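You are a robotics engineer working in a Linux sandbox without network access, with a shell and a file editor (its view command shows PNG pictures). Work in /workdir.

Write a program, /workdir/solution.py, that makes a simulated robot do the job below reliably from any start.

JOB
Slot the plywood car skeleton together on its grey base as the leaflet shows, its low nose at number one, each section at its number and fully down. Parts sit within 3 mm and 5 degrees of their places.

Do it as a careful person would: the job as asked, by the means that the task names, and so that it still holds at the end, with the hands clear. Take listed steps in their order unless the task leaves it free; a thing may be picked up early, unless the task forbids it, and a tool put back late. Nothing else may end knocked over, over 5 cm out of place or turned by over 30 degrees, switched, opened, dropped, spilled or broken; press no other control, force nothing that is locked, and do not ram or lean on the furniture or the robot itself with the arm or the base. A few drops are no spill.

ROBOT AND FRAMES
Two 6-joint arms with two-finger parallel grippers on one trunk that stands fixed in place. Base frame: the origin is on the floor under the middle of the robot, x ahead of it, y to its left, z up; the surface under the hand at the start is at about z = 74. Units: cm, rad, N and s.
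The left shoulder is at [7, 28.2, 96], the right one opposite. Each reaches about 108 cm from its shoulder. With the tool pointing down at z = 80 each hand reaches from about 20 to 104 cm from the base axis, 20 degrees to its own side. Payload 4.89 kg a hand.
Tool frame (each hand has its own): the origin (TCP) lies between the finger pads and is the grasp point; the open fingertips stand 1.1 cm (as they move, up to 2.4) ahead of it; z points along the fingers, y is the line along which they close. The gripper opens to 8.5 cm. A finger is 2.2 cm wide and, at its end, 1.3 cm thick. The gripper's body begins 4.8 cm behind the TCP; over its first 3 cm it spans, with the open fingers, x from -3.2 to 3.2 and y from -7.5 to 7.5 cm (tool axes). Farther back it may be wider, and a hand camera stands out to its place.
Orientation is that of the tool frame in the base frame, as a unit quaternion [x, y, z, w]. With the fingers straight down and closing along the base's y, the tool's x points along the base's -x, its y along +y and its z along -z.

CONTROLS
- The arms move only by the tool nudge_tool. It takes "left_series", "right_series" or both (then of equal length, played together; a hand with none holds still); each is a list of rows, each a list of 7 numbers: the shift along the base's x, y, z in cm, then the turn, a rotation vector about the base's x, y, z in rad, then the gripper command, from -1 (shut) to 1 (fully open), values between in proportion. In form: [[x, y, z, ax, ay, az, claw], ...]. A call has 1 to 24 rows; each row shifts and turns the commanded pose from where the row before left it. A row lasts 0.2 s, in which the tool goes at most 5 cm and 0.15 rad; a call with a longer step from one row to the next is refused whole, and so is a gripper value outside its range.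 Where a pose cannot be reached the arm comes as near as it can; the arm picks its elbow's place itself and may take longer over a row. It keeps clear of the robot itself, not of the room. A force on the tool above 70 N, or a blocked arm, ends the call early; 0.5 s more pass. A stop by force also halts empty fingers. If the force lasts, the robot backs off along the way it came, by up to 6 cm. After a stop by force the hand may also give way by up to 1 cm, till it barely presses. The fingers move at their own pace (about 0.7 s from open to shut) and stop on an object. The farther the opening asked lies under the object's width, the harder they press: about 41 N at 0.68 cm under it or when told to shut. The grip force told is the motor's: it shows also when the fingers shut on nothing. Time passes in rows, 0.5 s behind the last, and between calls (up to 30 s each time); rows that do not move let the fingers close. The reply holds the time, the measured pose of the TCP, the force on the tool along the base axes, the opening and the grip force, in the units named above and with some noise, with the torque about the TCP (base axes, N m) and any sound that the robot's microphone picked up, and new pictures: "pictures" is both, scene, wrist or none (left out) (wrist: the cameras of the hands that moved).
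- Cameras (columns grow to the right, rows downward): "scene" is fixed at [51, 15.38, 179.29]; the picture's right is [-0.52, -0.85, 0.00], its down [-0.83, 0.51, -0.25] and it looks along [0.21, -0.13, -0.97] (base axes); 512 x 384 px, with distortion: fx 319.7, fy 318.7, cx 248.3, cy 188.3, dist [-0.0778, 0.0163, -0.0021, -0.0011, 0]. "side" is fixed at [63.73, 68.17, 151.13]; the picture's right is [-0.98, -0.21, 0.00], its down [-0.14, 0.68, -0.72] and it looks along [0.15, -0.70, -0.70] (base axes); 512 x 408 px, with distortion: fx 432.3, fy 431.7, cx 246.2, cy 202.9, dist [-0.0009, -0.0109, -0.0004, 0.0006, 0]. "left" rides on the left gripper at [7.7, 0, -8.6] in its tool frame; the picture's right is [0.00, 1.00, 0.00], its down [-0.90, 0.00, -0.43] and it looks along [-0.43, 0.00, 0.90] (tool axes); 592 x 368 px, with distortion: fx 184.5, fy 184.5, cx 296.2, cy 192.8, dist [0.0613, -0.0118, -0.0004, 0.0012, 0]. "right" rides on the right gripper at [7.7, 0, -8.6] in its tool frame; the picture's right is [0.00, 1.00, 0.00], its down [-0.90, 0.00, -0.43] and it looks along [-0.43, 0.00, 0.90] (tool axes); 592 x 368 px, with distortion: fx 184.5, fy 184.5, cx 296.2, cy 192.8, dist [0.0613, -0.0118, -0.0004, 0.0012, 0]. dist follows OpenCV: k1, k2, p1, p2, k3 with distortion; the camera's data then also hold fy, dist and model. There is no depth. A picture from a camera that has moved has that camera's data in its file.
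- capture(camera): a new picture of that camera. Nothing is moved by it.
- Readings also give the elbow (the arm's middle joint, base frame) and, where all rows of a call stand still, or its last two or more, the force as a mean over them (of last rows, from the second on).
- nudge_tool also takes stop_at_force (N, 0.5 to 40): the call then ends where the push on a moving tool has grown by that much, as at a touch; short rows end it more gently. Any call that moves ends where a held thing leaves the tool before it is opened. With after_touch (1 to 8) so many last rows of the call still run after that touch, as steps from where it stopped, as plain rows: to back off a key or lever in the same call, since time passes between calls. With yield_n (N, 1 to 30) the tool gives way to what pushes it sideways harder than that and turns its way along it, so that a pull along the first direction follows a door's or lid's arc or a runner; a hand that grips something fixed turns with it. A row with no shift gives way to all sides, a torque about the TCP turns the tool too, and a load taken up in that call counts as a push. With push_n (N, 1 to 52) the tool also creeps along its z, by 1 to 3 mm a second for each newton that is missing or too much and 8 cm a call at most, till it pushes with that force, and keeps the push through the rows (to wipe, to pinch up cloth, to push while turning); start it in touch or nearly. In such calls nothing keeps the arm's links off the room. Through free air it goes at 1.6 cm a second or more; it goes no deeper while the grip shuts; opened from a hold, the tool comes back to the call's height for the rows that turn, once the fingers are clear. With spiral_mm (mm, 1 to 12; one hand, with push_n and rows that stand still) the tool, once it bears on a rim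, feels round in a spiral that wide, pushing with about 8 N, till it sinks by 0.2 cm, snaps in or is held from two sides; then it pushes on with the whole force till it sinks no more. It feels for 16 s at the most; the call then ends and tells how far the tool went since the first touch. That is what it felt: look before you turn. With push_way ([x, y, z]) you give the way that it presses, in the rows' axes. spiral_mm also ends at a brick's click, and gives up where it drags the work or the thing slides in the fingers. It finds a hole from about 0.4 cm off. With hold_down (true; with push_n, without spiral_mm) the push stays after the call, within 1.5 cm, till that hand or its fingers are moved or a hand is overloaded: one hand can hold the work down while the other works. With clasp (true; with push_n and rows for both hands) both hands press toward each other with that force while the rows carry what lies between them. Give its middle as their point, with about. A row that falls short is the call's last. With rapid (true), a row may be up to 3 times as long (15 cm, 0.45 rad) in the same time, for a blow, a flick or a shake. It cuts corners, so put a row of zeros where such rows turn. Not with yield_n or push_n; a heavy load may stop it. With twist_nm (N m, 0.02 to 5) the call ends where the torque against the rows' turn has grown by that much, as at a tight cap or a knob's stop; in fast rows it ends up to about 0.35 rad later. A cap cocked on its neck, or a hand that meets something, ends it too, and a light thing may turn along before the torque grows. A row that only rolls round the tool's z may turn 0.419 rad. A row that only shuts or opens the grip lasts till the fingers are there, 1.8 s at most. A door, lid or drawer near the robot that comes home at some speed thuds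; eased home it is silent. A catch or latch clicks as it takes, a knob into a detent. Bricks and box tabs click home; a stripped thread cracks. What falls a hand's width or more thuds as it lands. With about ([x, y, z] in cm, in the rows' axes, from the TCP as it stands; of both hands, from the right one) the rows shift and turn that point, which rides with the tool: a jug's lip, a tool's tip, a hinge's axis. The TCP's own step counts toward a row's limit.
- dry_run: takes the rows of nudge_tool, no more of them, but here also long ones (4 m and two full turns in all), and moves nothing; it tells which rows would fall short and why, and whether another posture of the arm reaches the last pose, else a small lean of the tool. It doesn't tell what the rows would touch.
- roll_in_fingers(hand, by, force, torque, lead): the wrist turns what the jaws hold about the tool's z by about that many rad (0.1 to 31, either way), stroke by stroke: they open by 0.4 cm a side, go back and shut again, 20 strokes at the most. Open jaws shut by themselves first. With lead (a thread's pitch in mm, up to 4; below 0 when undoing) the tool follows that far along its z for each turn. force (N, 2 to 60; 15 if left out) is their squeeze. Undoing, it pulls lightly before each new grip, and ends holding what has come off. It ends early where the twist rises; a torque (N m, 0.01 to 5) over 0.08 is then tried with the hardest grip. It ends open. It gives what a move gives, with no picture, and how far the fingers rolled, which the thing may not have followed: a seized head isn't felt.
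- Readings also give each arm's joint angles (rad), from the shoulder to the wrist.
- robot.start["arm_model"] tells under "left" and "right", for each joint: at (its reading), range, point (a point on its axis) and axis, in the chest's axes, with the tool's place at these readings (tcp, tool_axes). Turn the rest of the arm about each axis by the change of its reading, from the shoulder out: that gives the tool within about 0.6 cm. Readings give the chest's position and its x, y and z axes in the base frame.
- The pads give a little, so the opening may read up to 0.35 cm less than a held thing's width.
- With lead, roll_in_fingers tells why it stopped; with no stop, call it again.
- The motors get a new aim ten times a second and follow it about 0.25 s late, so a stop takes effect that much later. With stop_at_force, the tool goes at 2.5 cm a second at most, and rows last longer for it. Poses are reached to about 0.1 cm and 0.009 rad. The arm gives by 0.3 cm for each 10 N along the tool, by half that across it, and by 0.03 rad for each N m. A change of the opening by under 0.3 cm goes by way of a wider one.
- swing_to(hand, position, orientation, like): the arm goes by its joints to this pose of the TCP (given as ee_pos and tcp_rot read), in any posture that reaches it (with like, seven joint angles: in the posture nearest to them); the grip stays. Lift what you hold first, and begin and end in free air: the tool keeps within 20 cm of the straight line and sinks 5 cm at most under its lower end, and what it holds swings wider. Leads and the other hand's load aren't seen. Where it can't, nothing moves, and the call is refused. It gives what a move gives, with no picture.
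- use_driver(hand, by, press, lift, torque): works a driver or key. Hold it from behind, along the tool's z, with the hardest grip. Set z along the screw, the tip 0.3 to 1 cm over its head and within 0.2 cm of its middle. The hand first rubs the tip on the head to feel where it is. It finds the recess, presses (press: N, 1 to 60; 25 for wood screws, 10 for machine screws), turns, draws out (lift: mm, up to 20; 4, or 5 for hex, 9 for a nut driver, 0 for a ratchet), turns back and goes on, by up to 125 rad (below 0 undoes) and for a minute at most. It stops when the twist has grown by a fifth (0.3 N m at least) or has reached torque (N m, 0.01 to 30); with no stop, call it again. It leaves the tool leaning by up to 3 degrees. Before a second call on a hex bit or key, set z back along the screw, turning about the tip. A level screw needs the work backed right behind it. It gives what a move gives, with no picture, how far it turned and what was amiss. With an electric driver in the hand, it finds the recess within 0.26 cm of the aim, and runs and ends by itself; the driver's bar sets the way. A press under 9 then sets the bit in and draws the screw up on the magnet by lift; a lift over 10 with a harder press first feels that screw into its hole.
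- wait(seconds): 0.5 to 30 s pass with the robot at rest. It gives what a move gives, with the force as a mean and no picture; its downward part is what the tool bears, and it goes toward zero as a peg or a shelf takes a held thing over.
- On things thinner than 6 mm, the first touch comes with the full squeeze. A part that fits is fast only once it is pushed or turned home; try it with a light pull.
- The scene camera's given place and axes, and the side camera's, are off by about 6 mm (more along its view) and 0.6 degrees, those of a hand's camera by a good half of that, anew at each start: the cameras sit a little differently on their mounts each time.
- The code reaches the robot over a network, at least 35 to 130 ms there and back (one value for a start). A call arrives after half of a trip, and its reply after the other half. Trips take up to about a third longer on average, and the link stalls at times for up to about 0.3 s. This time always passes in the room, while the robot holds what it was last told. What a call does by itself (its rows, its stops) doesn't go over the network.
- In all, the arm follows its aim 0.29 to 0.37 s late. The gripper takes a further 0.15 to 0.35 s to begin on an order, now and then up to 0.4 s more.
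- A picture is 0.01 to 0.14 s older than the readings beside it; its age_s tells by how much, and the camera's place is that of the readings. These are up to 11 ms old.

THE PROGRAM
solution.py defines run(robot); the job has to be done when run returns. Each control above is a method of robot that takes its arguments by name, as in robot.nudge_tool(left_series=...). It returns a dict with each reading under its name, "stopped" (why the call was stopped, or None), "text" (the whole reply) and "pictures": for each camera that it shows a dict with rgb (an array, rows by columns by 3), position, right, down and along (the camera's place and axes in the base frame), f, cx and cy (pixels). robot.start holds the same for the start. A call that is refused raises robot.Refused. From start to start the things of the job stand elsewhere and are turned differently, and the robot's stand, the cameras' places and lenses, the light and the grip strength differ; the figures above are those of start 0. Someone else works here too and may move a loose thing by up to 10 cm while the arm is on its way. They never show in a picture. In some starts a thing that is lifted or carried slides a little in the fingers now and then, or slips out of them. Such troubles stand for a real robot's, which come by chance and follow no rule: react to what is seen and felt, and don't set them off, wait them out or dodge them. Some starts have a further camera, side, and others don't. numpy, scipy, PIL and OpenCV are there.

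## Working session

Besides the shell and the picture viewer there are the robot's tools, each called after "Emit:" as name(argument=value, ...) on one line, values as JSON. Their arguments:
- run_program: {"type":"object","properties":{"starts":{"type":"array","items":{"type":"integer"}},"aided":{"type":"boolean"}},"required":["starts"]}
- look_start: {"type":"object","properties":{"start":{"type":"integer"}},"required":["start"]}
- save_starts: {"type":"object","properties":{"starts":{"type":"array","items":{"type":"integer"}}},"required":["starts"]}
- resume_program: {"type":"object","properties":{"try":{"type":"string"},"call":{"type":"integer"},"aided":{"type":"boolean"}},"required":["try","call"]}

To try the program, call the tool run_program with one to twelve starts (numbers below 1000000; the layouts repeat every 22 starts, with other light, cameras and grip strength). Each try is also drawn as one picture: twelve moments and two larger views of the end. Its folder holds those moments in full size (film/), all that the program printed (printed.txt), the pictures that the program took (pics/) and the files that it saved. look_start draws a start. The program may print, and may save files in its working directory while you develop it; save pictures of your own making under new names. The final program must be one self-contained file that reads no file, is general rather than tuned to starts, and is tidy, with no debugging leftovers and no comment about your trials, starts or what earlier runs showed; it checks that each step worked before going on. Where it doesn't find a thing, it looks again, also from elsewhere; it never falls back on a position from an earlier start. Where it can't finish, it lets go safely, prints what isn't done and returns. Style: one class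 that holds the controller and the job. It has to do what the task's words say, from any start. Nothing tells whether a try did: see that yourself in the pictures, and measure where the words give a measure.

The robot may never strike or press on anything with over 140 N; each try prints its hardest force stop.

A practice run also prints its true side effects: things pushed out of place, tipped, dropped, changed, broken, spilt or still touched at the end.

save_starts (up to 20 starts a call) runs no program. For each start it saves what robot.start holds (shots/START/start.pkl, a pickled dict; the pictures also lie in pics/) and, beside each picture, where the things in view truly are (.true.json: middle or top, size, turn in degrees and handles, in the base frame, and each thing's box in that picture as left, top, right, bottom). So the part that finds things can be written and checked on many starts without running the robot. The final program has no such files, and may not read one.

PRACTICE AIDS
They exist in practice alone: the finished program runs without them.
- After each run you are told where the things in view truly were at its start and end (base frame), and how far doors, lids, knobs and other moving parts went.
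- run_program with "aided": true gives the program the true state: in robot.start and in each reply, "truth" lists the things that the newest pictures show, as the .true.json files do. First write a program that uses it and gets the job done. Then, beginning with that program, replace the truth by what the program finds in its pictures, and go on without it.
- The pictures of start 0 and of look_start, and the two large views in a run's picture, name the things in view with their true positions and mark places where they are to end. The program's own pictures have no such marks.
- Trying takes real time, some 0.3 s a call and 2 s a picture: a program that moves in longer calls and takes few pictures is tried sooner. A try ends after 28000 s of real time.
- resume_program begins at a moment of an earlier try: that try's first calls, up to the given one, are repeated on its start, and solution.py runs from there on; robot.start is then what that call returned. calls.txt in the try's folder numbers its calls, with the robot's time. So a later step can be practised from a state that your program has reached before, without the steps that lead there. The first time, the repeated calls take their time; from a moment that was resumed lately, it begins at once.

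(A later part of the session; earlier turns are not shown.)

```bash
cd /workdir && cat src/d_wheel.py src/e_plate.py src/f_lost.py
```

```text
# -------------------------------------------------------------------- wheels

RADIUS, HALF_TREAD, FILLET, HUB, HUB_FACE = 2.7, 0.7, 0.25, 1.81, 0.7
AXLE = np.array([0.0, 1.0, 0.0])
WHEEL_RIM = RADIUS * circle(12)[:, [0, 2, 1]]
# Where a wheel is stood, in reach of both hands, when it has to be gripped anew.
RELAY = shift(-7.6, 0, RADIUS) @ LENGTHWISE
# Wheels are turned and taken from one side of the car to the other behind its tail.
CROSSING_Y = -23.0


def support(place):
    """The height of what lies under places of the kit frame."""
    flat = np.asarray(place)[..., :2]
    on_board = ((flat > BOARD_CORNERS[0]) & (flat < BOARD_CORNERS[1])).all(-1)
    return np.where((np.abs(flat) < BASE_HALF).all(-1), 0.0, np.where(on_board, BOARD, TABLE))


def wheel_rims(eye, count):
    """Spokes' directions, and for each eye the face (1 or -1) whose rim is the outline there."""
    spokes = circle(count)[:, [0, 2, 1]]
    near = np.where(eye[..., 1:2] > 0, 1.0, -1.0)
    return spokes, near, np.where(eye @ spokes.T > RADIUS, -near, near)


def wheel_outline(eye):
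    """The dark tyre with its rounded rims against the surroundings, and the light hub inside it."""
    spokes, near, face = wheel_rims(eye, 48)
    hub = edge_points(HUB * spokes + HUB_FACE * near * AXLE, np.cross(spokes, AXLE), spokes, -WOOD)
    if abs(eye[1]) < HALF_TREAD:
        facing = spokes @ eye > RADIUS
        spokes, face = np.concatenate([spokes, spokes[facing]]), np.concatenate([face, -face[facing]])
    along, sides = np.cross(spokes, AXLE), face[:, None] * AXLE
    core = (RADIUS - FILLET) * spokes + (HALF_TREAD - FILLET) * sides
    outward = unit(np.cross(along, core - eye))
    outward *= np.sign(np.sum(outward * (spokes + sides), 1, keepdims=True))
    tyre = edge_points(core + FILLET * outward, along, outward, (1, 1, 1))
    return np.concatenate([tyre, hub]) if abs(eye[1]) - HALF_TREAD > 0.12 * norm(eye) else tyre


def wheel_scores(views, poses):
    """How much the views show a wheel at each pose, from about -1 to 1."""
    axes, centres = poses[:, :3, :3], poses[:, :3, 3]
    total, weights = np.zeros(len(poses)), np.full(len(poses), 0.3)
    for view in views:
        eye = view.pose[:3, 3]
        used = look_up(view, centres)[1]
        if not used.any():
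            continue
        local = np.einsum("nji,nj->ni", axes[used], eye - centres[used])
        spokes, near, face = wheel_rims(local, 10)
        sides = face[..., None] * AXLE
        rings = np.array([(RADIUS - 0.45) * spokes + 0.3 * sides, (RADIUS + 0.5) * spokes + 1.2 * sides,
                          1.0 * spokes + HALF_TREAD * near[..., None] * AXLE])
        (tyre, around, hub), shown = look_up(view, rings @ axes[used].transpose(0, 2, 1) + centres[used, None])
        dark = np.log(tyre[..., 0] + 10)
        outline = np.clip((np.log(around[..., 0] + 10) - dark) / 0.5, -1, 1).mean(1)
        middle = np.clip((hub[..., 0] - hub[..., 2] - tyre[..., 0] + tyre[..., 2]) / 30, -1, 1).mean(1)
        facing = np.clip(2 * np.abs(unit(local)[:, 1]) - 0.4, 0, 1)
        brown = np.clip((tyre[..., 0] - tyre[..., 2]) / (tyre[..., 0] + 10) / 0.4, 0, 1).mean(1)
        weight = shown.all((0, 2)) * np.clip(view.focal[0] / norm(local, axis=1) / 4, 0, 1.5)
        total[used] += weight * ((outline + facing * middle) / (1 + facing) - 0.5 * brown)
        weights[used] += weight
    return total / weights


def spot_wheels(views, kit):
    """Poses of what may be standing or lying wheels on the table, from their dark tyres."""
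    grid = lattice(*(np.arange(low, high, 0.5) for low, high in WORKSPACE.T))
    grid[..., 2] = support(grid)
    standing = [shift(z=RADIUS) @ turn("z", yaw) for yaw in range(0, 180, 15)]
    wheels = []
    for stances, tyre in ((standing, [(0, 0, 2 * RADIUS - 0.5)]),
                          ([shift(z=HALF_TREAD) @ turn("x", 90)], 2.25 * circle(6) + 1.2 * UP)):
        points, total, weights = carry(kit, grid[:, :, None] + tyre), 0.0, 0.3
        for view in views:
            colours, shown = look_up(view, points)
            darkness = np.clip(np.log(np.percentile(view.image[::4, ::4, 0], 80) / (colours[..., 0] + 1)), 0, 1.5)
            total, weights = total + np.sum(darkness * shown, -1), weights + shown.sum(-1)
        darkness = total / weights
        dark = (darkness > 0.4) & (darkness > 0.75 * cv2.dilate(darkness, np.ones((7, 7))))
        places = grid[dark][np.argsort(-darkness[dark])[:4000]]
        poses = (kit @ np.reshape([shift(*place) for place in places], (-1, 1, 4, 4)) @ stances).reshape(-1, 4, 4)
        scores = wheel_scores(views, poses)
        for _ in range(24):
            if scores.max(initial=0) > 0.15:
                wheels.append(poses[scores.argmax()])
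                scores[norm(poses[:, :2, 3] - wheels[-1][:2, 3], axis=1) < 1.5] = 0
    return wheels


def spot_hubs(view, kit):
    """Poses of what may be wheels in any stance, from the ovals of wood that their hubs make in a view."""
    rays, guesses = pixel_rays(view), []
    for warmth in (15, 30, 50):
        labels = label(view.image[..., 0] - view.image[..., 2] > warmth)[0]
        for patch in (rays[box][labels[box] == index] for index, box in enumerate(find_objects(labels), 1)):
            if 25 < len(patch) < 4000:
                spreads, axes = np.linalg.eigh(np.cov(patch.T))
                ray, facing = unit(patch.mean(0)), np.sqrt(abs(spreads[1] / spreads[2]))
                hub = view.pose[:3, 3] + ray * HUB / (2 * np.sqrt(spreads[2]))
                for side in (1, -1) if -5 < hub[2] - kit[2, 3] < 9 and facing > 0.15 else ():
                    axle = unit(side * np.sqrt(1 - facing ** 2) * axes[:, 1] - facing * ray)
                    guesses.append(frame_at(hub - HUB_FACE * axle, axes[:, 2], axle, np.cross(axes[:, 2], axle)))
    return [pose for pose, share in (fit_wheel([view], guess, 1.0, 1.0, 0.3) for guess in guesses) if share > 0.6]


def fit_wheel(views, guess, slack, rise, tilt):
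    """A wheel's pose fitted to the views, and the share of its outline that fits where they show it.

    slack, rise and tilt are how far the guess may be off on the level, in height and in slope.
    """
    def pose(params):
        return shift(*params[:3]) @ spun(guess, params[3:] - (params[3:] @ guess[:3, 1]) * guess[:3, 1])

    params, shares = fit_edges(views, wheel_outline, lambda params, view: inv(view.pose) @ pose(params),
                               (slack, slack, rise, tilt, tilt, 0.3), (slack, 0.6, 0.4, 0.3, 0.2))
    shown = np.array([look_up(view, carry(pose(params), WHEEL_RIM))[1].mean() for view in views])
    return pose(params), shares @ shown / max(shown.sum(), 0.15 * len(views))


def is_lying(wheel):
    return abs(wheel[2, 1]) > 0.7


def could_rest(wheel):
    """Whether a wheel at this pose in the kit frame is over the table, and neither sunk in it nor afloat."""
    slope = abs(wheel[2, 1])
    gap = wheel[2, 3] - RADIUS * np.sqrt(abs(1 - slope ** 2)) - HALF_TREAD * slope - support(wheel[:3, 3])
    return -0.5 - 1.2 * slope < gap < 2.8 and (np.clip(wheel[:2, 3], *WORKSPACE) == wheel[:2, 3]).all()


def is_seated(wheel, seat):
    return norm((wheel - seat)[:3, 3]) < TOLERANCE and norm(np.cross(wheel[:3, 1], seat[:3, 1])) < np.radians(5)


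# -------------------------------------------------------------------- plates

HALF_PLY, HALF_BAND = 0.2, 2.2
CUT_EDGE, FACE = np.array([245.0, 215.0, 150.0]), np.array([170.0, 135.0, 85.0])
ROOF = np.array([(17, 4.6), (15.9, 5.8), (13.15, 6.75), (12.05, 7.0), (8.95, 7.75), (7.85, 8.2), (4.75, 10.2),
                 (3.65, 10.65), (0.55, 11.6), (-0.55, 11.75), (-3.65, 11.55), (-4.75, 11.4), (-7.85, 10.8),
                 (-8.95, 10.45), (-12.05, 9.2), (-13.15, 8.8), (-16.1, 7.6), (-16.99, 5.0)])
SLOT_FLOOR, SLOT_DEPTH, GAUGE = 4.0, 2.8, 3.0
# For each section: half its width, its height, its belt line, half its roof, and whether it has wheel arches.
SECTIONS = [(6.7, 5.6, 4.0, 5.4, True), (7.1, 6.6, 5.0, 5.7, True), (7.2, 9.3, 5.4, 4.8, False),
            (7.3, 10.6, 5.4, 4.8, False), (7.2, 10.3, 5.4, 4.8, False), (7.1, 9.5, 5.4, 4.8, True),
            (6.8, 7.8, 5.4, 4.8, True)]


def make_plate(name, corners, top, seats, colour=None):
    """A plate from its corners (counter-clockwise), its top line (by falling x) and its poses in the car.

    pose is where it was last known to be, resting whether it is taken to be there now,
    home is where it was first found, and held is its pose in the tool frame of a hand.
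    """
    points, along = [], []
    for start, end in zip(np.array(corners), np.roll(corners, -1, 0)):
        count = int(norm(end - start) / 0.4)
        points += [start + (end - start) * (k + 1) / (count + 1) for k in range(count)]
        along += [unit(end - start)] * count
    points, along = (np.insert(values, 1, 0.0, axis=1) for values in (points, along))
    outward = np.cross(along, -AXLE)
    xs, tops = np.array(top)[::-1].T
    crest = (outward[:, 2] > 0.6) & (points[:, 2] > np.interp(points[:, 0], xs, tops) - 0.1)
    face = lattice(np.arange(xs[0], xs[-1], 0.15), np.arange(0, tops.max(), 0.15))[..., [0, 2, 1]]
    return SimpleNamespace(name=name, colour=colour, seats=seats, xs=xs, tops=tops, feet=0 * xs, half=HALF_PLY,
                           points=points, along=along, outward=outward, crest=crest,
                           face=face[face[..., 2] < np.interp(face[..., 0], xs, tops)],
                           pose=None, home=None, held=None, resting=False, placed=False, setbacks=[])


def make_profile(name, side):
    corners = [(-17, 0), (17, 0)]
    for x, height in ROOF:
        slots = STATIONS[np.abs(STATIONS - x) < 0.6]
        cut = [(s + 0.23 * np.sign(x - s), z) for s in slots for z in (height - 0.8, SLOT_FLOOR)]
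        corners += [(x, height)] + cut if np.all(x > slots) else cut[::-1] + [(x, height)]
    return make_plate(name, corners, ROOF, [shift(CAR_X + side * GAUGE) @ LENGTHWISE])


def make_section(number):
    width, height, belt, roof, arched = SECTIONS[number - 1]
    notch = [(GAUGE + side * half, z) for side in (-1, 1)
             for half, z in [(0.5, 0), (0.23, 0.7), (0.23, SLOT_DEPTH)][::-side]]
    sill = [(5.3, 0), (5.3, 3.8), (width, 3.8)] if arched else [(width - 0.5, 0), (width, 1.2)]
    top = [(width, belt), (width - 0.3, belt + 0.6), (roof, height - 0.45), (0.7 * roof, height)]

    def mirrored(half):
        return half + [(-x, z) for x, z in half[::-1]]

    seats = [shift(CAR_X, STATIONS[number - 1], SLOT_FLOOR - SLOT_DEPTH) @ turn("z", yaw) for yaw in (0, 180)]
    return make_plate(f"section {number}", mirrored(notch + sill + top), mirrored(top), seats, NUMBER_COLOURS[number - 1])


def plate_outline(plate, eye):
    """The outline of a plate against whatever lies behind it."""
    facing = np.sum((eye - plate.points) * plate.outward, 1) > 0
    face = np.where(facing, -HALF_PLY, HALF_PLY) * np.sign(eye[1])
    return edge_points(plate.points + face[:, None] * AXLE, plate.along, plate.outward)


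def crest_colours(plate):
    colours = np.tile(CUT_EDGE, (plate.crest.sum(), 1))
    if plate.colour is not None:
        colours[np.abs(plate.points[plate.crest, 0]) < HALF_BAND] = plate.colour
    return colours


def crest_outline(plate, eye):
    """The rims of a standing plate's light top edge, and the ends of its band or of its teeth."""
    points, along = plate.points[plate.crest], plate.along[plate.crest]
    seen = np.sum(unit(eye - points) * plate.outward[plate.crest], 1) > 0.3
    edges = [edge_points(points + HALF_PLY * side, along, side, FACE - crest_colours(plate))[seen]
             for side in (AXLE, -AXLE)]
    for side in (1, -1):
        ends = np.full(3, side * HALF_BAND) if plate.colour is not None else STATIONS - side * 0.55
        step = CUT_EDGE - plate.colour if plate.colour is not None else FACE - CUT_EDGE
        across = np.c_[ends, np.linspace(-0.08, 0.08, len(ends)), np.interp(ends, plate.xs, plate.tops)]
        edges.append(edge_points(across, AXLE, (side, 0, 0), step))
    return np.concatenate(edges)


def crest_scores(views, plate, poses):
    """How much the views show the plate's top edge, and its colour, at each pose: about 0 to 1."""
    points, expected = plate.points[plate.crest], crest_colours(plate)
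    band = (expected != CUT_EDGE).any(1)
    lines = np.array([points, points + 0.5 * AXLE, points - 0.5 * AXLE])
    total, weight = 0.0, 0.5
    for view in views:
        colours, shown = look_up(view, np.einsum("nij,lkj->lnki", poses[:, :3, :3], lines) + poses[:, None, :3, 3])
        ridge = np.clip(np.sum((colours[0] - colours[1:]) * unit(expected - FACE), -1) / 50, -1, 1).mean((0, 2))
        if band.any():
            change = colours[0][:, band].mean(1) - colours[0][:, ~band].mean(1)
            ridge = 0.5 * ridge + 0.5 * np.clip(1 - norm(change - (plate.colour - CUT_EDGE), axis=1)
                                                / norm(plate.colour - CUT_EDGE), -0.5, 1)
        share = shown.all(0).mean(1) > 0.8
        total, weight = total + share * ridge, weight + share
    return total / weight


def match_crest(views, plate, holders):
    """How well the views show a plate's top edge in one of the holders at best, and its pose there."""
    poses = np.array([holder @ shift(along, across) for holder in holders
                      for along in np.arange(-4, 4.1, 0.5) for across in (-0.2, 0, 0.2)])
    scores = crest_scores(views, plate, poses)
    return scores.max(), fit_standing(views, plate, poses[scores.argmax()])[0]


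def fit_standing(views, plate, guess):
    """A standing plate's pose fitted to its top edge, and the share of that which fits in each view."""
    return fit_pose(views, lambda eye: crest_outline(plate, eye), guess, (0.7, 0.3, 0, 0, 0, 0.03), (0.4, 0.3, 0.2, 0.15))


def fit_plate(views, plate, guess, slack=0.6, outlines=(plate_outline, crest_outline), sideways=1.0):
    """A plate's fitted pose, and the share of its edges that fits in each view; sideways scales the slack off its plane."""
    spread = slack * np.array([1, sideways, 1, 0.15 * sideways ** 0.5, 0.1, 0.1 * sideways])
    return fit_pose(views, lambda eye: np.concatenate([outline(plate, eye) for outline in outlines]), guess,
                    spread, (slack, 0.6 * slack, 0.3, 0.2, 0.2), plate.tops.max() / 2)


def fit_facing(view, plate, guess, search):
    """A plate's pose within its own plane, searched for in a view of its face, and the share of its outline that fits."""
    grain, top = 0.15, shift(z=plate.tops.max())
    sheet = lattice(np.arange(-search - 18, search + 18, grain), np.arange(-search - 1, search + 13, grain))[..., [0, 2, 1]]
    cells = np.round((plate.points[:, ::2] + (18, 1)) / grain).astype(int)
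    kernels = np.zeros((2, int(36 / grain), int(14 / grain)), np.float32)
    kernels[:, cells[:, 0], cells[:, 1]] = np.abs(plate.outward[:, ::2].T)
    matches = []
    for angle in np.linspace(-8, 8, 17 if search <= 2 else 33) * search:
        frame = guess @ top @ turn("y", angle) @ inv(top)
        colours, shown = look_up(view, carry(frame, sheet))
        colours, shown = cv2.GaussianBlur(colours, None, 1), cv2.erode(shown.astype(np.uint8), np.ones((7, 7)))
        rises = [np.minimum(norm(rise, axis=2), 12) * shown for rise in np.gradient(colours, axis=(0, 1))]
        scores = sum(cv2.matchTemplate(rise.astype(np.float32), kernel, cv2.TM_CCORR) for rise, kernel in zip(rises, kernels))
        i, j = np.unravel_index(scores.argmax(), scores.shape)
        matches.append((scores[i, j], frame @ shift(i * grain - search, 0, j * grain - search)))
    return fit_pose([view], lambda eye: plate_outline(plate, eye), max(matches, key=first)[1],
                    (0.5, 0, 0.5, 0, 0.1, 0), (0.4, 0.3, 0.2, 0.2))


def misfit(plate, pose, other):
    """How far apart a plate's outlines are at two poses, on average; a section may face either way."""
    return min(norm(carry(pose, plate.points) - carry(other @ turn("z", flip), plate.points), axis=1).mean()
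               for flip in ((0,) if plate.colour is None else (0, 180)))


def sits_at(views, plate, goal):
    """Whether the views show a plate at its goal, rather than somewhere above it."""
    fits = [fit_plate(views, plate, shift(z=rise) @ goal, 0.6 + rise / 3, sideways=0.1) for rise in (0.0, 0.9, 1.8)]
    share, pose = max([(mean_of_best(shares, 2), pose) for pose, shares in fits], key=first)
    return share > 0.55 and misfit(plate, pose, goal) < TOLERANCE


# -------------------------------------------------------------------- solids

def block(pose, half_length, half, height):
    return SimpleNamespace(pose=pose, xs=np.array([-half_length, half_length]), tops=np.full(2, height),
                           feet=np.full(2, -FAR), half=half)


def fixtures(kit):
    """The leaflet, the table, the board and the base, with their forks, stops, pockets and holders."""
    leaflet = block(kit @ shift(51, 11, TABLE), 20, 27, (0.0, 40.0))
    (x, y), (width, length) = BOARD_CORNERS.mean(0), np.ptp(BOARD_CORNERS, axis=0) / 2
    places = [(TABLE_EDGE + FAR, 0, FAR, FAR, TABLE - 0.3), (x, y, length, width, BOARD - 0.3),
              (0, 0, BASE_HALF[1] + 0.7, BASE_HALF[0] + 0.7, -0.3)]
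    places += [(CAR_X + side * GAUGE, y, length, 0.8, FORK_HEIGHT) for side in (1, -1)
               for y, length in ((16.0, 2.3), (-2.2, 1.0), (-16.0, 2.3))]
    places += [(x, y, 2.1, 1.15, 0.8) for x, y in POCKETS]
    places += [(x, y, 2.1, 1.15, BOARD + 0.8) for x, y in WHEEL_HOLDERS]
    places += [(x, y, 1.8, 0.8, BOARD + 2.6) for x in PROFILE_HOLDERS for y in (11, -11)]
    places += [(x, y, 2.3, 0.8, BOARD + 1.6) for x, y in SECTION_HOLDERS]
    return [leaflet] + [block(kit @ shift(x, y) @ LENGTHWISE, *size) for x, y, *size in places]


def wheel_solid(pose):
    xs = RADIUS * np.sin(np.linspace(-np.pi / 2, np.pi / 2, 13))
    tops = np.sqrt(np.abs(RADIUS ** 2 - xs ** 2))
    return SimpleNamespace(pose=pose, xs=xs, tops=tops, feet=-tops, half=HALF_TREAD)


def gaps(solid, cloud):
    """About how far each ball of a cloud is from a solid: a slab with a top line and a foot line along its x."""
    (x, y, z), radius = carry(inv(solid.pose), cloud[:, :3]).T, cloud[:, 3]
    over = np.min([z - radius * np.cos(angle) - np.interp(x + radius * np.sin(angle), solid.xs, solid.tops)
                   for angle in (-1.0, -0.5, 0.0, 0.5, 1.0)], axis=0)
    upright = np.maximum(over, np.interp(x, solid.xs, solid.feet) - z - radius)
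    return np.maximum(np.maximum(np.abs(x) - solid.xs[-1], np.abs(y) - solid.half) - radius, 0.85 * upright)


def overlap(solid, cloud):
    """How far a cloud has to rise to pass over a solid; one that is not upright counts as the box round it."""
    if solid.pose[2, 2] < 0.99:
        ranges = solid.xs[[0, -1]], (-solid.half, solid.half), (solid.feet.min(), solid.tops.max())
        corners = carry(solid.pose, list(product(*ranges)))
        solid = block(shift(*corners.mean(0)[:2]), *np.ptp(corners, axis=0)[:2] / 2, corners[:, 2].max())
    (x, y, z), radius = carry(inv(solid.pose), cloud[:, :3]).T, cloud[:, 3]
    near = np.maximum(np.abs(x) - solid.xs[-1], np.abs(y) - solid.half) < radius + 0.6
    return np.max((np.interp(x, solid.xs, solid.tops) + radius - z)[near], initial=-FAR)


# ------------------------------------------------- finding a plate in any pose

GRAIN = 0.35
DISC_DROP, DISC_RADIUS = 1.3, 0.9


def edge_tensors(view):
    """For each pixel a tensor T, such that t T t is high where an edge along the direction t shows there."""
    logs = cv2.GaussianBlur(np.log(view.image + 20), None, 0.7)
    rises = np.gradient(logs, axis=1) + 1j * np.gradient(logs, axis=0)
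    doubled = np.sum(rises ** 2, 2)
    strength, angle = np.sqrt(np.abs(doubled)).astype(np.float32), np.angle(doubled) / 2
    weight = np.clip(strength / 0.05 - 0.3, 0, 1) * (strength / (cv2.dilate(strength, np.ones((3, 3))) + 1e-6)) ** 4
    rows, columns = np.indices(angle.shape)
    rays = unit(np.dstack([(np.dstack([columns, rows]) - view.centre) / view.focal, np.ones_like(angle)]))
    across = unit(np.cross(rays, np.dstack([-np.sin(angle), np.cos(angle), 0 * angle])))
    along, across = np.cross(across, rays) @ view.pose[:3, :3].T, across @ view.pose[:3, :3].T
    tensors = (weight * view.free)[..., None] * (pair_products(along) - pair_products(across))
    return cv2.GaussianBlur(tensors.astype(np.float32), None, 1.0)


def pair_products(vectors):
    """The products of the parts of vectors, scaled so that two such rows multiply to the squared dot product."""
    return np.concatenate([vectors ** 2, 2 ** 0.5 * vectors * np.roll(vectors, 1, -1)], -1)


def disc_likeness(view, colour):
    """For each pixel, how much it looks like a small patch of a colour on plywood."""
    logs = np.log(view.image + 20)
    wanted = np.log(colour + 20) - np.log(CUT_EDGE + 20)
    change = cv2.GaussianBlur(logs, None, 1.5) - np.log(cv2.medianBlur(view.image.astype(np.uint8), 25) + 20.0)
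    miss = change - 0.8 * wanted
    scale = np.hypot(norm(chroma(wanted)), 0.3 * wanted.mean())
    return np.clip(1 - np.hypot(norm(chroma(miss), axis=2), 0.3 * miss.mean(2)) / scale / 0.8, 0, 1).astype(np.float32)


def evidence(views, plates, colour, cells):
    """What the views show in each cell that the known plates do not explain: edge tensors, and the colour."""
    rims = np.concatenate([carry(plate.pose, plate.points) for plate in plates] + [np.zeros((0, 3))])
    total, count = np.zeros(cells.shape[:-1] + (7,), np.float32), np.full(cells.shape[:-1], 2.0, np.float32)
    for view in views:
        fresh = altered(view, free=view.free * (depth_map(view, rims, 5) == FAR))
        patches = 0 * view.free if colour is None else disc_likeness(view, colour)
        local = carry(inv(view.pose), cells).astype(np.float32)
        places = pixels(view, local)
        shown = in_sight(fresh, places, norm(local, axis=-1))
        total[shown] += sample(np.dstack([edge_tensors(fresh), patches]), places[shown])
        count += shown
    return total / count[..., None]


def search_plate(views, kit, plate, others):
    """Likely poses of a plate that is somewhere on the table, the best first.

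    Poses are drawn at random around its last known one, and then climb up the evidence.
    """
    random = np.random.default_rng(int(views[-1].image.sum()))
    ranges = (np.arange(low, high, GRAIN) for low, high in carry(kit, [(-14, -28, -2.8), (34, 42, 17)]).T)
    cells = np.stack(np.meshgrid(*ranges, indexing="ij"), -1)
    local = carry(inv(kit), cells)
    buried = local[..., 2] < support(local) - 0.3
    field = evidence(views, others, plate.colour, cells)
    anchor = (plate.tops.max() / 2 if plate.colour is None else plate.tops.max() - DISC_DROP) * UP
    every = len(plate.points) // 70
    points, along = plate.points[::every] - anchor, plate.along[::every]

    def scores(table, axes, places):
        def at(spots):
            index = np.round((spots - cells[0, 0, 0]) / GRAIN).astype(np.int32)
            return table[np.ravel_multi_index(np.moveaxis(index, -1, 0), buried.shape, mode="clip")]

        frames = axes.transpose(0, 2, 1)
        tensors = at(points @ frames + places[:, None])[..., :6]
        return np.einsum("nkc,nkc->n", tensors, pair_products(along @ frames)) / len(points) + 0.3 * at(places)[:, 6]

    shifts, turns = ((25, 1.5, 8), (1.2, 0.025, 0.04)) if plate.colour is None else ((35, 35, 15), (9, 9, 9))
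    middle = (*carry(plate.pose, anchor)[:2], kit[2, 3] + 4)
    chance = ~buried / np.prod(1 + ((cells - middle) / shifts) ** 2, -1) ** 2
    chance = (chance * (1.0 if plate.colour is None else field[..., 6] ** 4 + 1e-12)).ravel()
    places = cells.reshape(-1, 3)[random.choice(len(chance), 60000, p=chance / chance.sum())]
    axes = plate.pose[:3, :3] @ Rotation.from_euler("xyz", turns * random.standard_t(2, places.shape)).as_matrix()
    sway = 1.3 / np.array([plate.tops.max() / 2, plate.xs[-1], plate.xs[-1]])
    for blur, count, rounds in ((0.8, 2000, 40), (0.45, 500, 50), (0.2, 150, 60)):
        table = gaussian_filter(field, (blur / GRAIN,) * 3 + (0,)) * (1 + 3 * blur)
        table[buried, :3] = -0.5
        table = table.reshape(-1, 7)
        best = np.concatenate([scores(table, axes[k:k + 5000], places[k:k + 5000]) for k in range(0, len(axes), 5000)])
        ranked = np.argsort(-best)
        kinds = np.round(np.c_[places, 3 * axes[:, :, 2]][ranked] / blur)
        kept = ranked[np.resize(np.sort(np.unique(kinds, axis=0, return_index=True)[1]), count)]
        axes, places, best = axes[kept], places[kept], best[kept]
        for _ in range(rounds):
            steps = random.normal(0, blur, (count, 6)) * (random.random((count, 6)) < 0.5)
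            tried = axes @ Rotation.from_rotvec(sway * steps[:, 3:]).as_matrix(), places + steps[:, :3]
            gains = scores(table, *tried)
            better = gains > best
            axes[better], places[better], best[better] = tried[0][better], tried[1][better], gains[better]
    poses = np.tile(np.eye(4), (count, 1, 1))
    poses[:, :3, :3], poses[:, :3, 3] = axes, places - axes @ anchor
    distinct = []
    for pose in poses[np.argsort(-best)]:
        if all(misfit(plate, pose, other) > 0.7 + 0.15 * len(distinct) for other in distinct):
            distinct.append(pose)
    return distinct


def locate_plate(views, kit, plate, others):
    """How well the views show a plate at best, and where. Its last pose, its home and its place are tried first."""
    def score(pose, shares):
        facing = np.abs(unit(carry(inv(pose), [view.pose[:3, 3] for view in views]))[:, 1])
        return mean_of_best(shares * (facing > 0.12), 4) * all(norm((pose - other.pose)[:3, 3]) > 0.35 for other in others)

    def best_fit(guesses):
        fits = [fit_plate(views, plate, guess, 0.6, [plate_outline]) for guess in guesses]
        return max([(score(*fit), fit[0]) for fit in fits], key=first)

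    fit = best_fit([plate.pose] + [match_crest(views, plate, [holder])[1] for holder in kit @ [plate.home, plate.seats[0]]])
    return fit if fit[0] > 0.72 else max(fit, best_fit(search_plate(views, kit, plate, others)[:16]), key=first)
```

```bash
cd /workdir && cat src/g_plan.py
```

```text
# ------------------------------------------------------------ choosing grips

PLY_GAPE, PASSING_GAPE, WHEEL_GAPE, WHEEL_RELEASE = 1.1, 2.6, 7.2, 6.3
STANDOFF, PASSING_STANDOFF, LETTING_GO = 2.8, 9.0, 1.2
DETOUR_COST = 14.0
MEETING_PLACE = (62.0, 0.0, 110.0)


def parked(hand):
    return shift(52, 46 * SIDE[hand], 102) @ DOWN


def way_out(pose):
    """The steepest way up within the plane between the pads."""
    return unit(UP - pose[2, 1] * pose[:3, 1])


def cheapest(options, further_cost):
    """The least cost and its option among (cost, option) pairs, when a further cost is added to each."""
    best = np.inf, None
    for cost, option in sorted(options, key=first):
        if cost >= best[0]:
            break
        best = min(best, (cost + further_cost(option), option), key=first)
    return best


def reach_cost(arm, pose):
    spare = min(posture(arm, pose)[0], posture(arm, shift(*STANDOFF * way_out(pose)) @ pose)[0])
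    return np.inf if spare < 0.1 else 1.5 * max(0.0, 3.0 - spare)


def gap_cost(gap, wanted):
    return np.inf if gap < 0.08 else 6 * max(0.0, 1 - gap / wanted) ** 2


def room_cost(clouds, solids, wanted):
    """The cost of the least gap between the clouds and the solids, given the gap that is wanted."""
    cloud = np.concatenate(clouds)
    cloud, least = cloud[cloud[:, 2] - cloud[:, 3] < BASE_TOP + 16], wanted
    for solid in solids:
        if least > 0:
            least = gaps(solid, cloud).min(initial=least)
    return gap_cost(least, wanted)


def meeting_cost(cloud, other, wanted):
    """The cost of the least gap between two clouds, given the gap that is wanted."""
    return gap_cost(np.min(cdist(cloud[:, :3], other[:, :3]) - cloud[:, 3:] - other[:, 3]) - 0.4, wanted)


def repeat_cost(tried, pose):
    """The cost of a pose like those that the fingers have tried before."""
    return sum(4.0 for other in tried if norm((pose - other) * (4, 4, 4, 1)) < 2.5)


def rims(plate):
    """Frames on a plate's rim where it can be taken, each with its z pointing outward."""
    places = np.arange(-14.7, 14.8, 4.2) if plate.colour is None else (0, -1.5, 1.5, -4.5, 4.5)
    return ([shift(x, 0, np.interp(x, plate.xs, plate.tops)) for x in places] + [shift(x) @ DOWN for x in places]
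            + [shift(side * plate.xs[-1], 0, 4.0) @ turn("y", 90 * side) for side in (1, -1)])


def pinches(plate, skews):
    """Ways to pinch a plate at its rim; skews are angles between it and the pads before they shut.

    pick is the tool's pose in the plate's frame before the pads shut, grip is the one after.
    """
    places = rims(plate)
    for lean, flip, depth in product(range(-60, 61, 10), (0, 180), (2.2, 1.6, 1.0)):
        tool = shift(z=-depth / 2) @ turn("y", lean) @ turn("z", flip) @ DOWN @ shift(z=-fingertips(2 * HALF_PLY))
        for skew in skews:
            pick, grip = (shift(z=-depth / 2) @ turn("x", angle) @ tool for angle in (skew, 0))
            cost = abs(lean) / 25 + (2.2 - depth) ** 2 + 3 * min(abs(skew), 3) + abs(skew) / 8
            for rim in places:
                yield SimpleNamespace(cost=cost + 0.25 * abs(rim[0, 3]), pick=rim @ pick, grip=rim @ grip,
                                      width=2 * HALF_PLY, gape=PLY_GAPE + round(abs(skew) / 20))


def scoops(plate):
    """Ways to take a plate that lies low: one finger goes just under its rim, and lifts it as the pads shut."""
    places, gape, side = rims(plate), 5.2, np.sign(plate.pose[2, 1])
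    for lean, flip, skew, depth in product((0, 25, -25), (0, 180), range(30, 61, 10), (2.0, 1.4, 0.9)):
        tool = shift(z=-depth) @ turn("y", lean) @ turn("z", flip) @ DOWN @ shift(z=-fingertips(gape))
        for rim in places:
            up = side * rim[1, 1]
            pick = shift(y=-up * HALF_PLY) @ turn("x", -up * skew) @ shift(y=up * (gape / 2 - 0.15)) @ tool
            yield SimpleNamespace(cost=10 + skew / 8 + abs(lean) / 25 + 2 * (2.2 - depth) ** 2 + 0.25 * abs(rim[0, 3]),
                                  pick=rim @ pick, grip=rim @ tool, width=2 * HALF_PLY, gape=gape)


def spans(plate):
    """Ways to take a lying plate between its foot and its top edge, where it is narrow enough."""
    places = (14.7, 10.5) if plate.colour is None else (0,)
    for x, side, flip, depth in product(places, (90, -90), (0, 180), (0.15, 0.8)):
        width = np.interp(x - 1.1, plate.xs, plate.tops)
        grip = (shift(x, 0, width / 2) @ turn("x", side) @ turn("z", flip) @ DOWN
                @ shift(z=HALF_PLY + depth - fingertips(width)))
        if width < FULL_OPENING - 0.6:
            yield SimpleNamespace(cost=(20 if plate.colour is None else 1) - depth, pick=grip, grip=grip, width=width, gape=min(width + 1.4, FULL_OPENING))


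def plan_insertion(arm, solids, plate, goals, grip):
    """The cost of the best of the goals for a plate that is held with a grip, and that goal."""
    def crowding(goal):
        return room_cost([arm_cloud(arm, goal @ grip, PLY_GAPE)], [altered(plate, pose=goal)] + solids, 0.35)

    return cheapest([(reach_cost(arm, goal @ grip), goal) for goal in goals], crowding)


def plan_plate(arms, solids, plate, goals, tried):
    """The best hand, hold and goal for a plate at rest, or None. With no goal it is to change hands first."""
    options = []
    for hold in [*pinches(plate, (0, 1.5, -1.5, 3, -3, 20, -20, 40, -40)), *scoops(plate), *spans(plate)]:
        pick = plate.pose @ hold.pick
        for hand in HANDS if pick[2, 2] < -0.4 else ():
            arm = arms[hand]
            cost = hold.cost + reach_cost(arm, pick) + repeat_cost(tried, pick)
            if cost < np.inf:
                options.append((cost + DETOUR_COST, altered(hold, hand=hand, goal=None)))
                options += [(cost + reach_cost(arm, goal @ hold.grip), altered(hold, hand=hand, goal=goal))
                            for goal in goals if hold.grip[2, 2] < -0.4]

    def crowding(plan):
        arm, pick = arms[plan.hand], plate.pose @ plan.pick
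        above = shift(*STANDOFF * way_out(pick)) @ pick
        cost = room_cost([arm_cloud(arm, pick, plan.gape)], [plate] + solids, 0.35)
        if cost < np.inf:
            others = [hand_cloud(pick, plan.width)] + [hand_cloud(shift(z=z) @ above, plan.gape) for z in (0, 3)]
            cost = max(cost, room_cost(others, solids, 0.35))
        if cost < np.inf and plan.goal is not None:
            end = plan.goal @ plan.grip
            cost += room_cost([arm_cloud(arm, end, PLY_GAPE)], [altered(plate, pose=plan.goal)] + solids, 0.35)
            cost += 0.1 * abs(posture(arm, pick)[1] - posture(arm, end)[1])
        return cost

    return cheapest(options, crowding)[1]


def plan_handover(arms, solids, plate, goals, giver, opening):
    """The other hand's hold on a held plate, with the plate's pose in the air for it and its goal; or None."""
    taker, giving = OTHER[giver], inv(plate.held)
    holds = [altered(hold, gape=PASSING_GAPE) for hold in pinches(plate, (0,)) if hold.grip[2, 2] < -0.4]
    holding = hand_cloud(giving, opening + LETTING_GO)

    def suitability(hold):
        cost = meeting_cost(holding, hand_cloud(hold.grip, hold.gape), 2.0)
        if cost == np.inf:
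            return cost
        setting, hold.goal = plan_insertion(arms[taker], solids, plate, goals, hold.grip)
        return cost + setting

    plan = cheapest([(hold.cost + 6 * (hold.grip[:3, 2] @ giving[:3, 2]) ** 2, hold) for hold in holds], suitability)[1]
    if plan is None:
        return None
    grips, openings = {giver: giving, taker: plan.grip}, {giver: FULL_OPENING, taker: plan.gape}

    def crowding(pose):
        cost = 0.0
        for hand, still in OTHER.items():
            obstacles = np.r_[arm_cloud(arms[still], pose @ grips[still], openings[still])[::-3], outline_cloud(plate, pose)]
            way = between(arms[hand], parked(hand), pose @ grips[hand] @ shift(z=-PASSING_STANDOFF), 8.0, 0.4)
            cost += max(meeting_cost(arm_cloud(arms[hand], step, openings[hand])[::-3], obstacles, 5.0)
                        + reach_cost(arms[hand], step) for step in way)
        links = [arm_cloud(arms[hand], pose @ grips[hand], openings[hand]) for hand in HANDS]
        return cost + meeting_cost(*(cloud[cloud[:, 3] == ARM_RADIUS] for cloud in links), 10.0)

    middle = shift(*-(giving + plan.grip)[:3, 3] / 2)
    poses = [shift(*MEETING_PLACE) @ twist(vector) @ middle for vector in Rotation.random(3000, 0).as_rotvec()]
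    plan.pose = cheapest([(sum(reach_cost(arms[hand], tool) + 4 * (1 + tool[2, 2]) ** 2 + 4 * SIDE[hand] * tool[1, 2] + 4
                               for hand in HANDS for tool in [pose @ grips[hand]]), pose)
                          for pose in poses if all((pose @ grip)[2, 2] < 0 for grip in grips.values())], crowding)[1]
    return None if plan.pose is None else plan


def wheel_holds(lying):
    """Ways to take a wheel across its tread; grip is the tool's pose in its frame. The hub should show to the camera."""
    def hold(cost, grip):
        edge_on = abs(unit(carry(grip, CAMERA_PLACE))[1]) < 0.25
        return SimpleNamespace(cost=cost + 3 * edge_on, grip=grip, width=2 * RADIUS, gape=WHEEL_GAPE)

    for flip in (90, -90):
        straight = turn("z", flip) @ DOWN
        if lying:
            for pitch, side in product(range(40, 91, 10), (1, -1)):
                leaning = turn("x", side * pitch) @ straight
                corners = carry(leaning, [(x, 0, fingertips(2 * RADIUS)) for x in (1.1, -1.1)])
                lowest = corners[np.argmax(side * corners[:, 1])]
                yield hold(1 + min(pitch - 35, 90 - pitch) / 20,
                           shift(*(0.5 * side * AXLE - lowest * (0, 1, pitch < 65))) @ leaning)
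        else:
            for pitch, back in product(range(-40, 41, 10), (0.4, 1.1)):
                yield hold(abs(pitch) / 25 + back, turn("x", pitch) @ straight @ shift(z=-back))


def wheel_approach(arm, solids, wheel, grip, gape, tried=()):
    """The cost of the best way to bring a grip onto a wheel at rest, and the wheel's frame for it."""
    def crowding(frame):
        pose = frame @ grip
        cost = room_cost([arm_cloud(arm, pose, gape), hand_cloud(pose, 2 * RADIUS)], solids, 0.7)
        sight = np.linspace((*carry(pose, CAMERA_PLACE) + 6 * UP, 0), (*wheel[:3, 3] + UP, 0), 60)
        return cost + any(gaps(solid, sight).min() < 0 for solid in solids) if cost < np.inf else cost

    rolls = [(0, roll) for roll in range(0, 360, 20)] if is_lying(wheel) else [(abs(r) / 12, r) for r in (0, -10, 10, -20, 20)]
    frames = [(cost, wheel @ turn("y", roll)) for cost, roll in rolls]
    return cheapest([(cost + reach_cost(arm, frame @ grip) + repeat_cost(tried, frame @ grip), frame)
                     for cost, frame in frames], crowding)


def plan_seating(arm, solids, seats, grip):
    """The cost of standing a wheel that is held with a grip on the first of the seats that it can, and its frame there."""
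    upright = turn("y", np.degrees(np.arctan2(grip[0, 2], -grip[2, 2])))
    for detours, seat in enumerate(seats):
        cost, frame = min((wheel_approach(arm, solids, seat @ turn("z", flip) @ upright, grip, WHEEL_RELEASE)
                           for flip in (0, 180)), key=first)
        if frame is not None:
            return cost + detours * DETOUR_COST, frame
    return np.inf, None


def plan_wheel(arms, solids, wheels, seats, tried):
    """The best wheel, hand and hold for the seats, or None. A wheel that is in the way of the first seat goes first."""
    holds = {lying: list(wheel_holds(lying)) for lying in (False, True)}

    @lru_cache(None)
    def seating(hand, lying, index):
        return plan_seating(arms[hand], solids, seats, holds[lying][index].grip)[0]

    def complete(plan):
        cost = seating(plan.hand, is_lying(plan.wheel), plan.index)
        if cost == np.inf:
            return cost
        others = [wheel_solid(wheel) for wheel in wheels if wheel is not plan.wheel]
        picking, plan.frame = wheel_approach(arms[plan.hand], solids + others, plan.wheel, plan.grip, plan.gape, tried)
        return picking + cost

    options = []
    for wheel, hand in product(wheels, HANDS):
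        distance = norm((wheel - seats[0])[:2, 3])
        stretch = norm((seats[0][0, 3], wheel[1, 3]) - arms[hand].shoulder[:2])
        far = np.interp(distance, (0, 9, 13, 100), (0, 1, 16, 17)) + stretch / 100 + 0.6 * max(0.0, stretch - 85)
        options += [(hold.cost + far, altered(hold, wheel=wheel, hand=hand, index=index))
                    for index, hold in enumerate(holds[is_lying(wheel)])]
    return cheapest(options, complete)[1]
```

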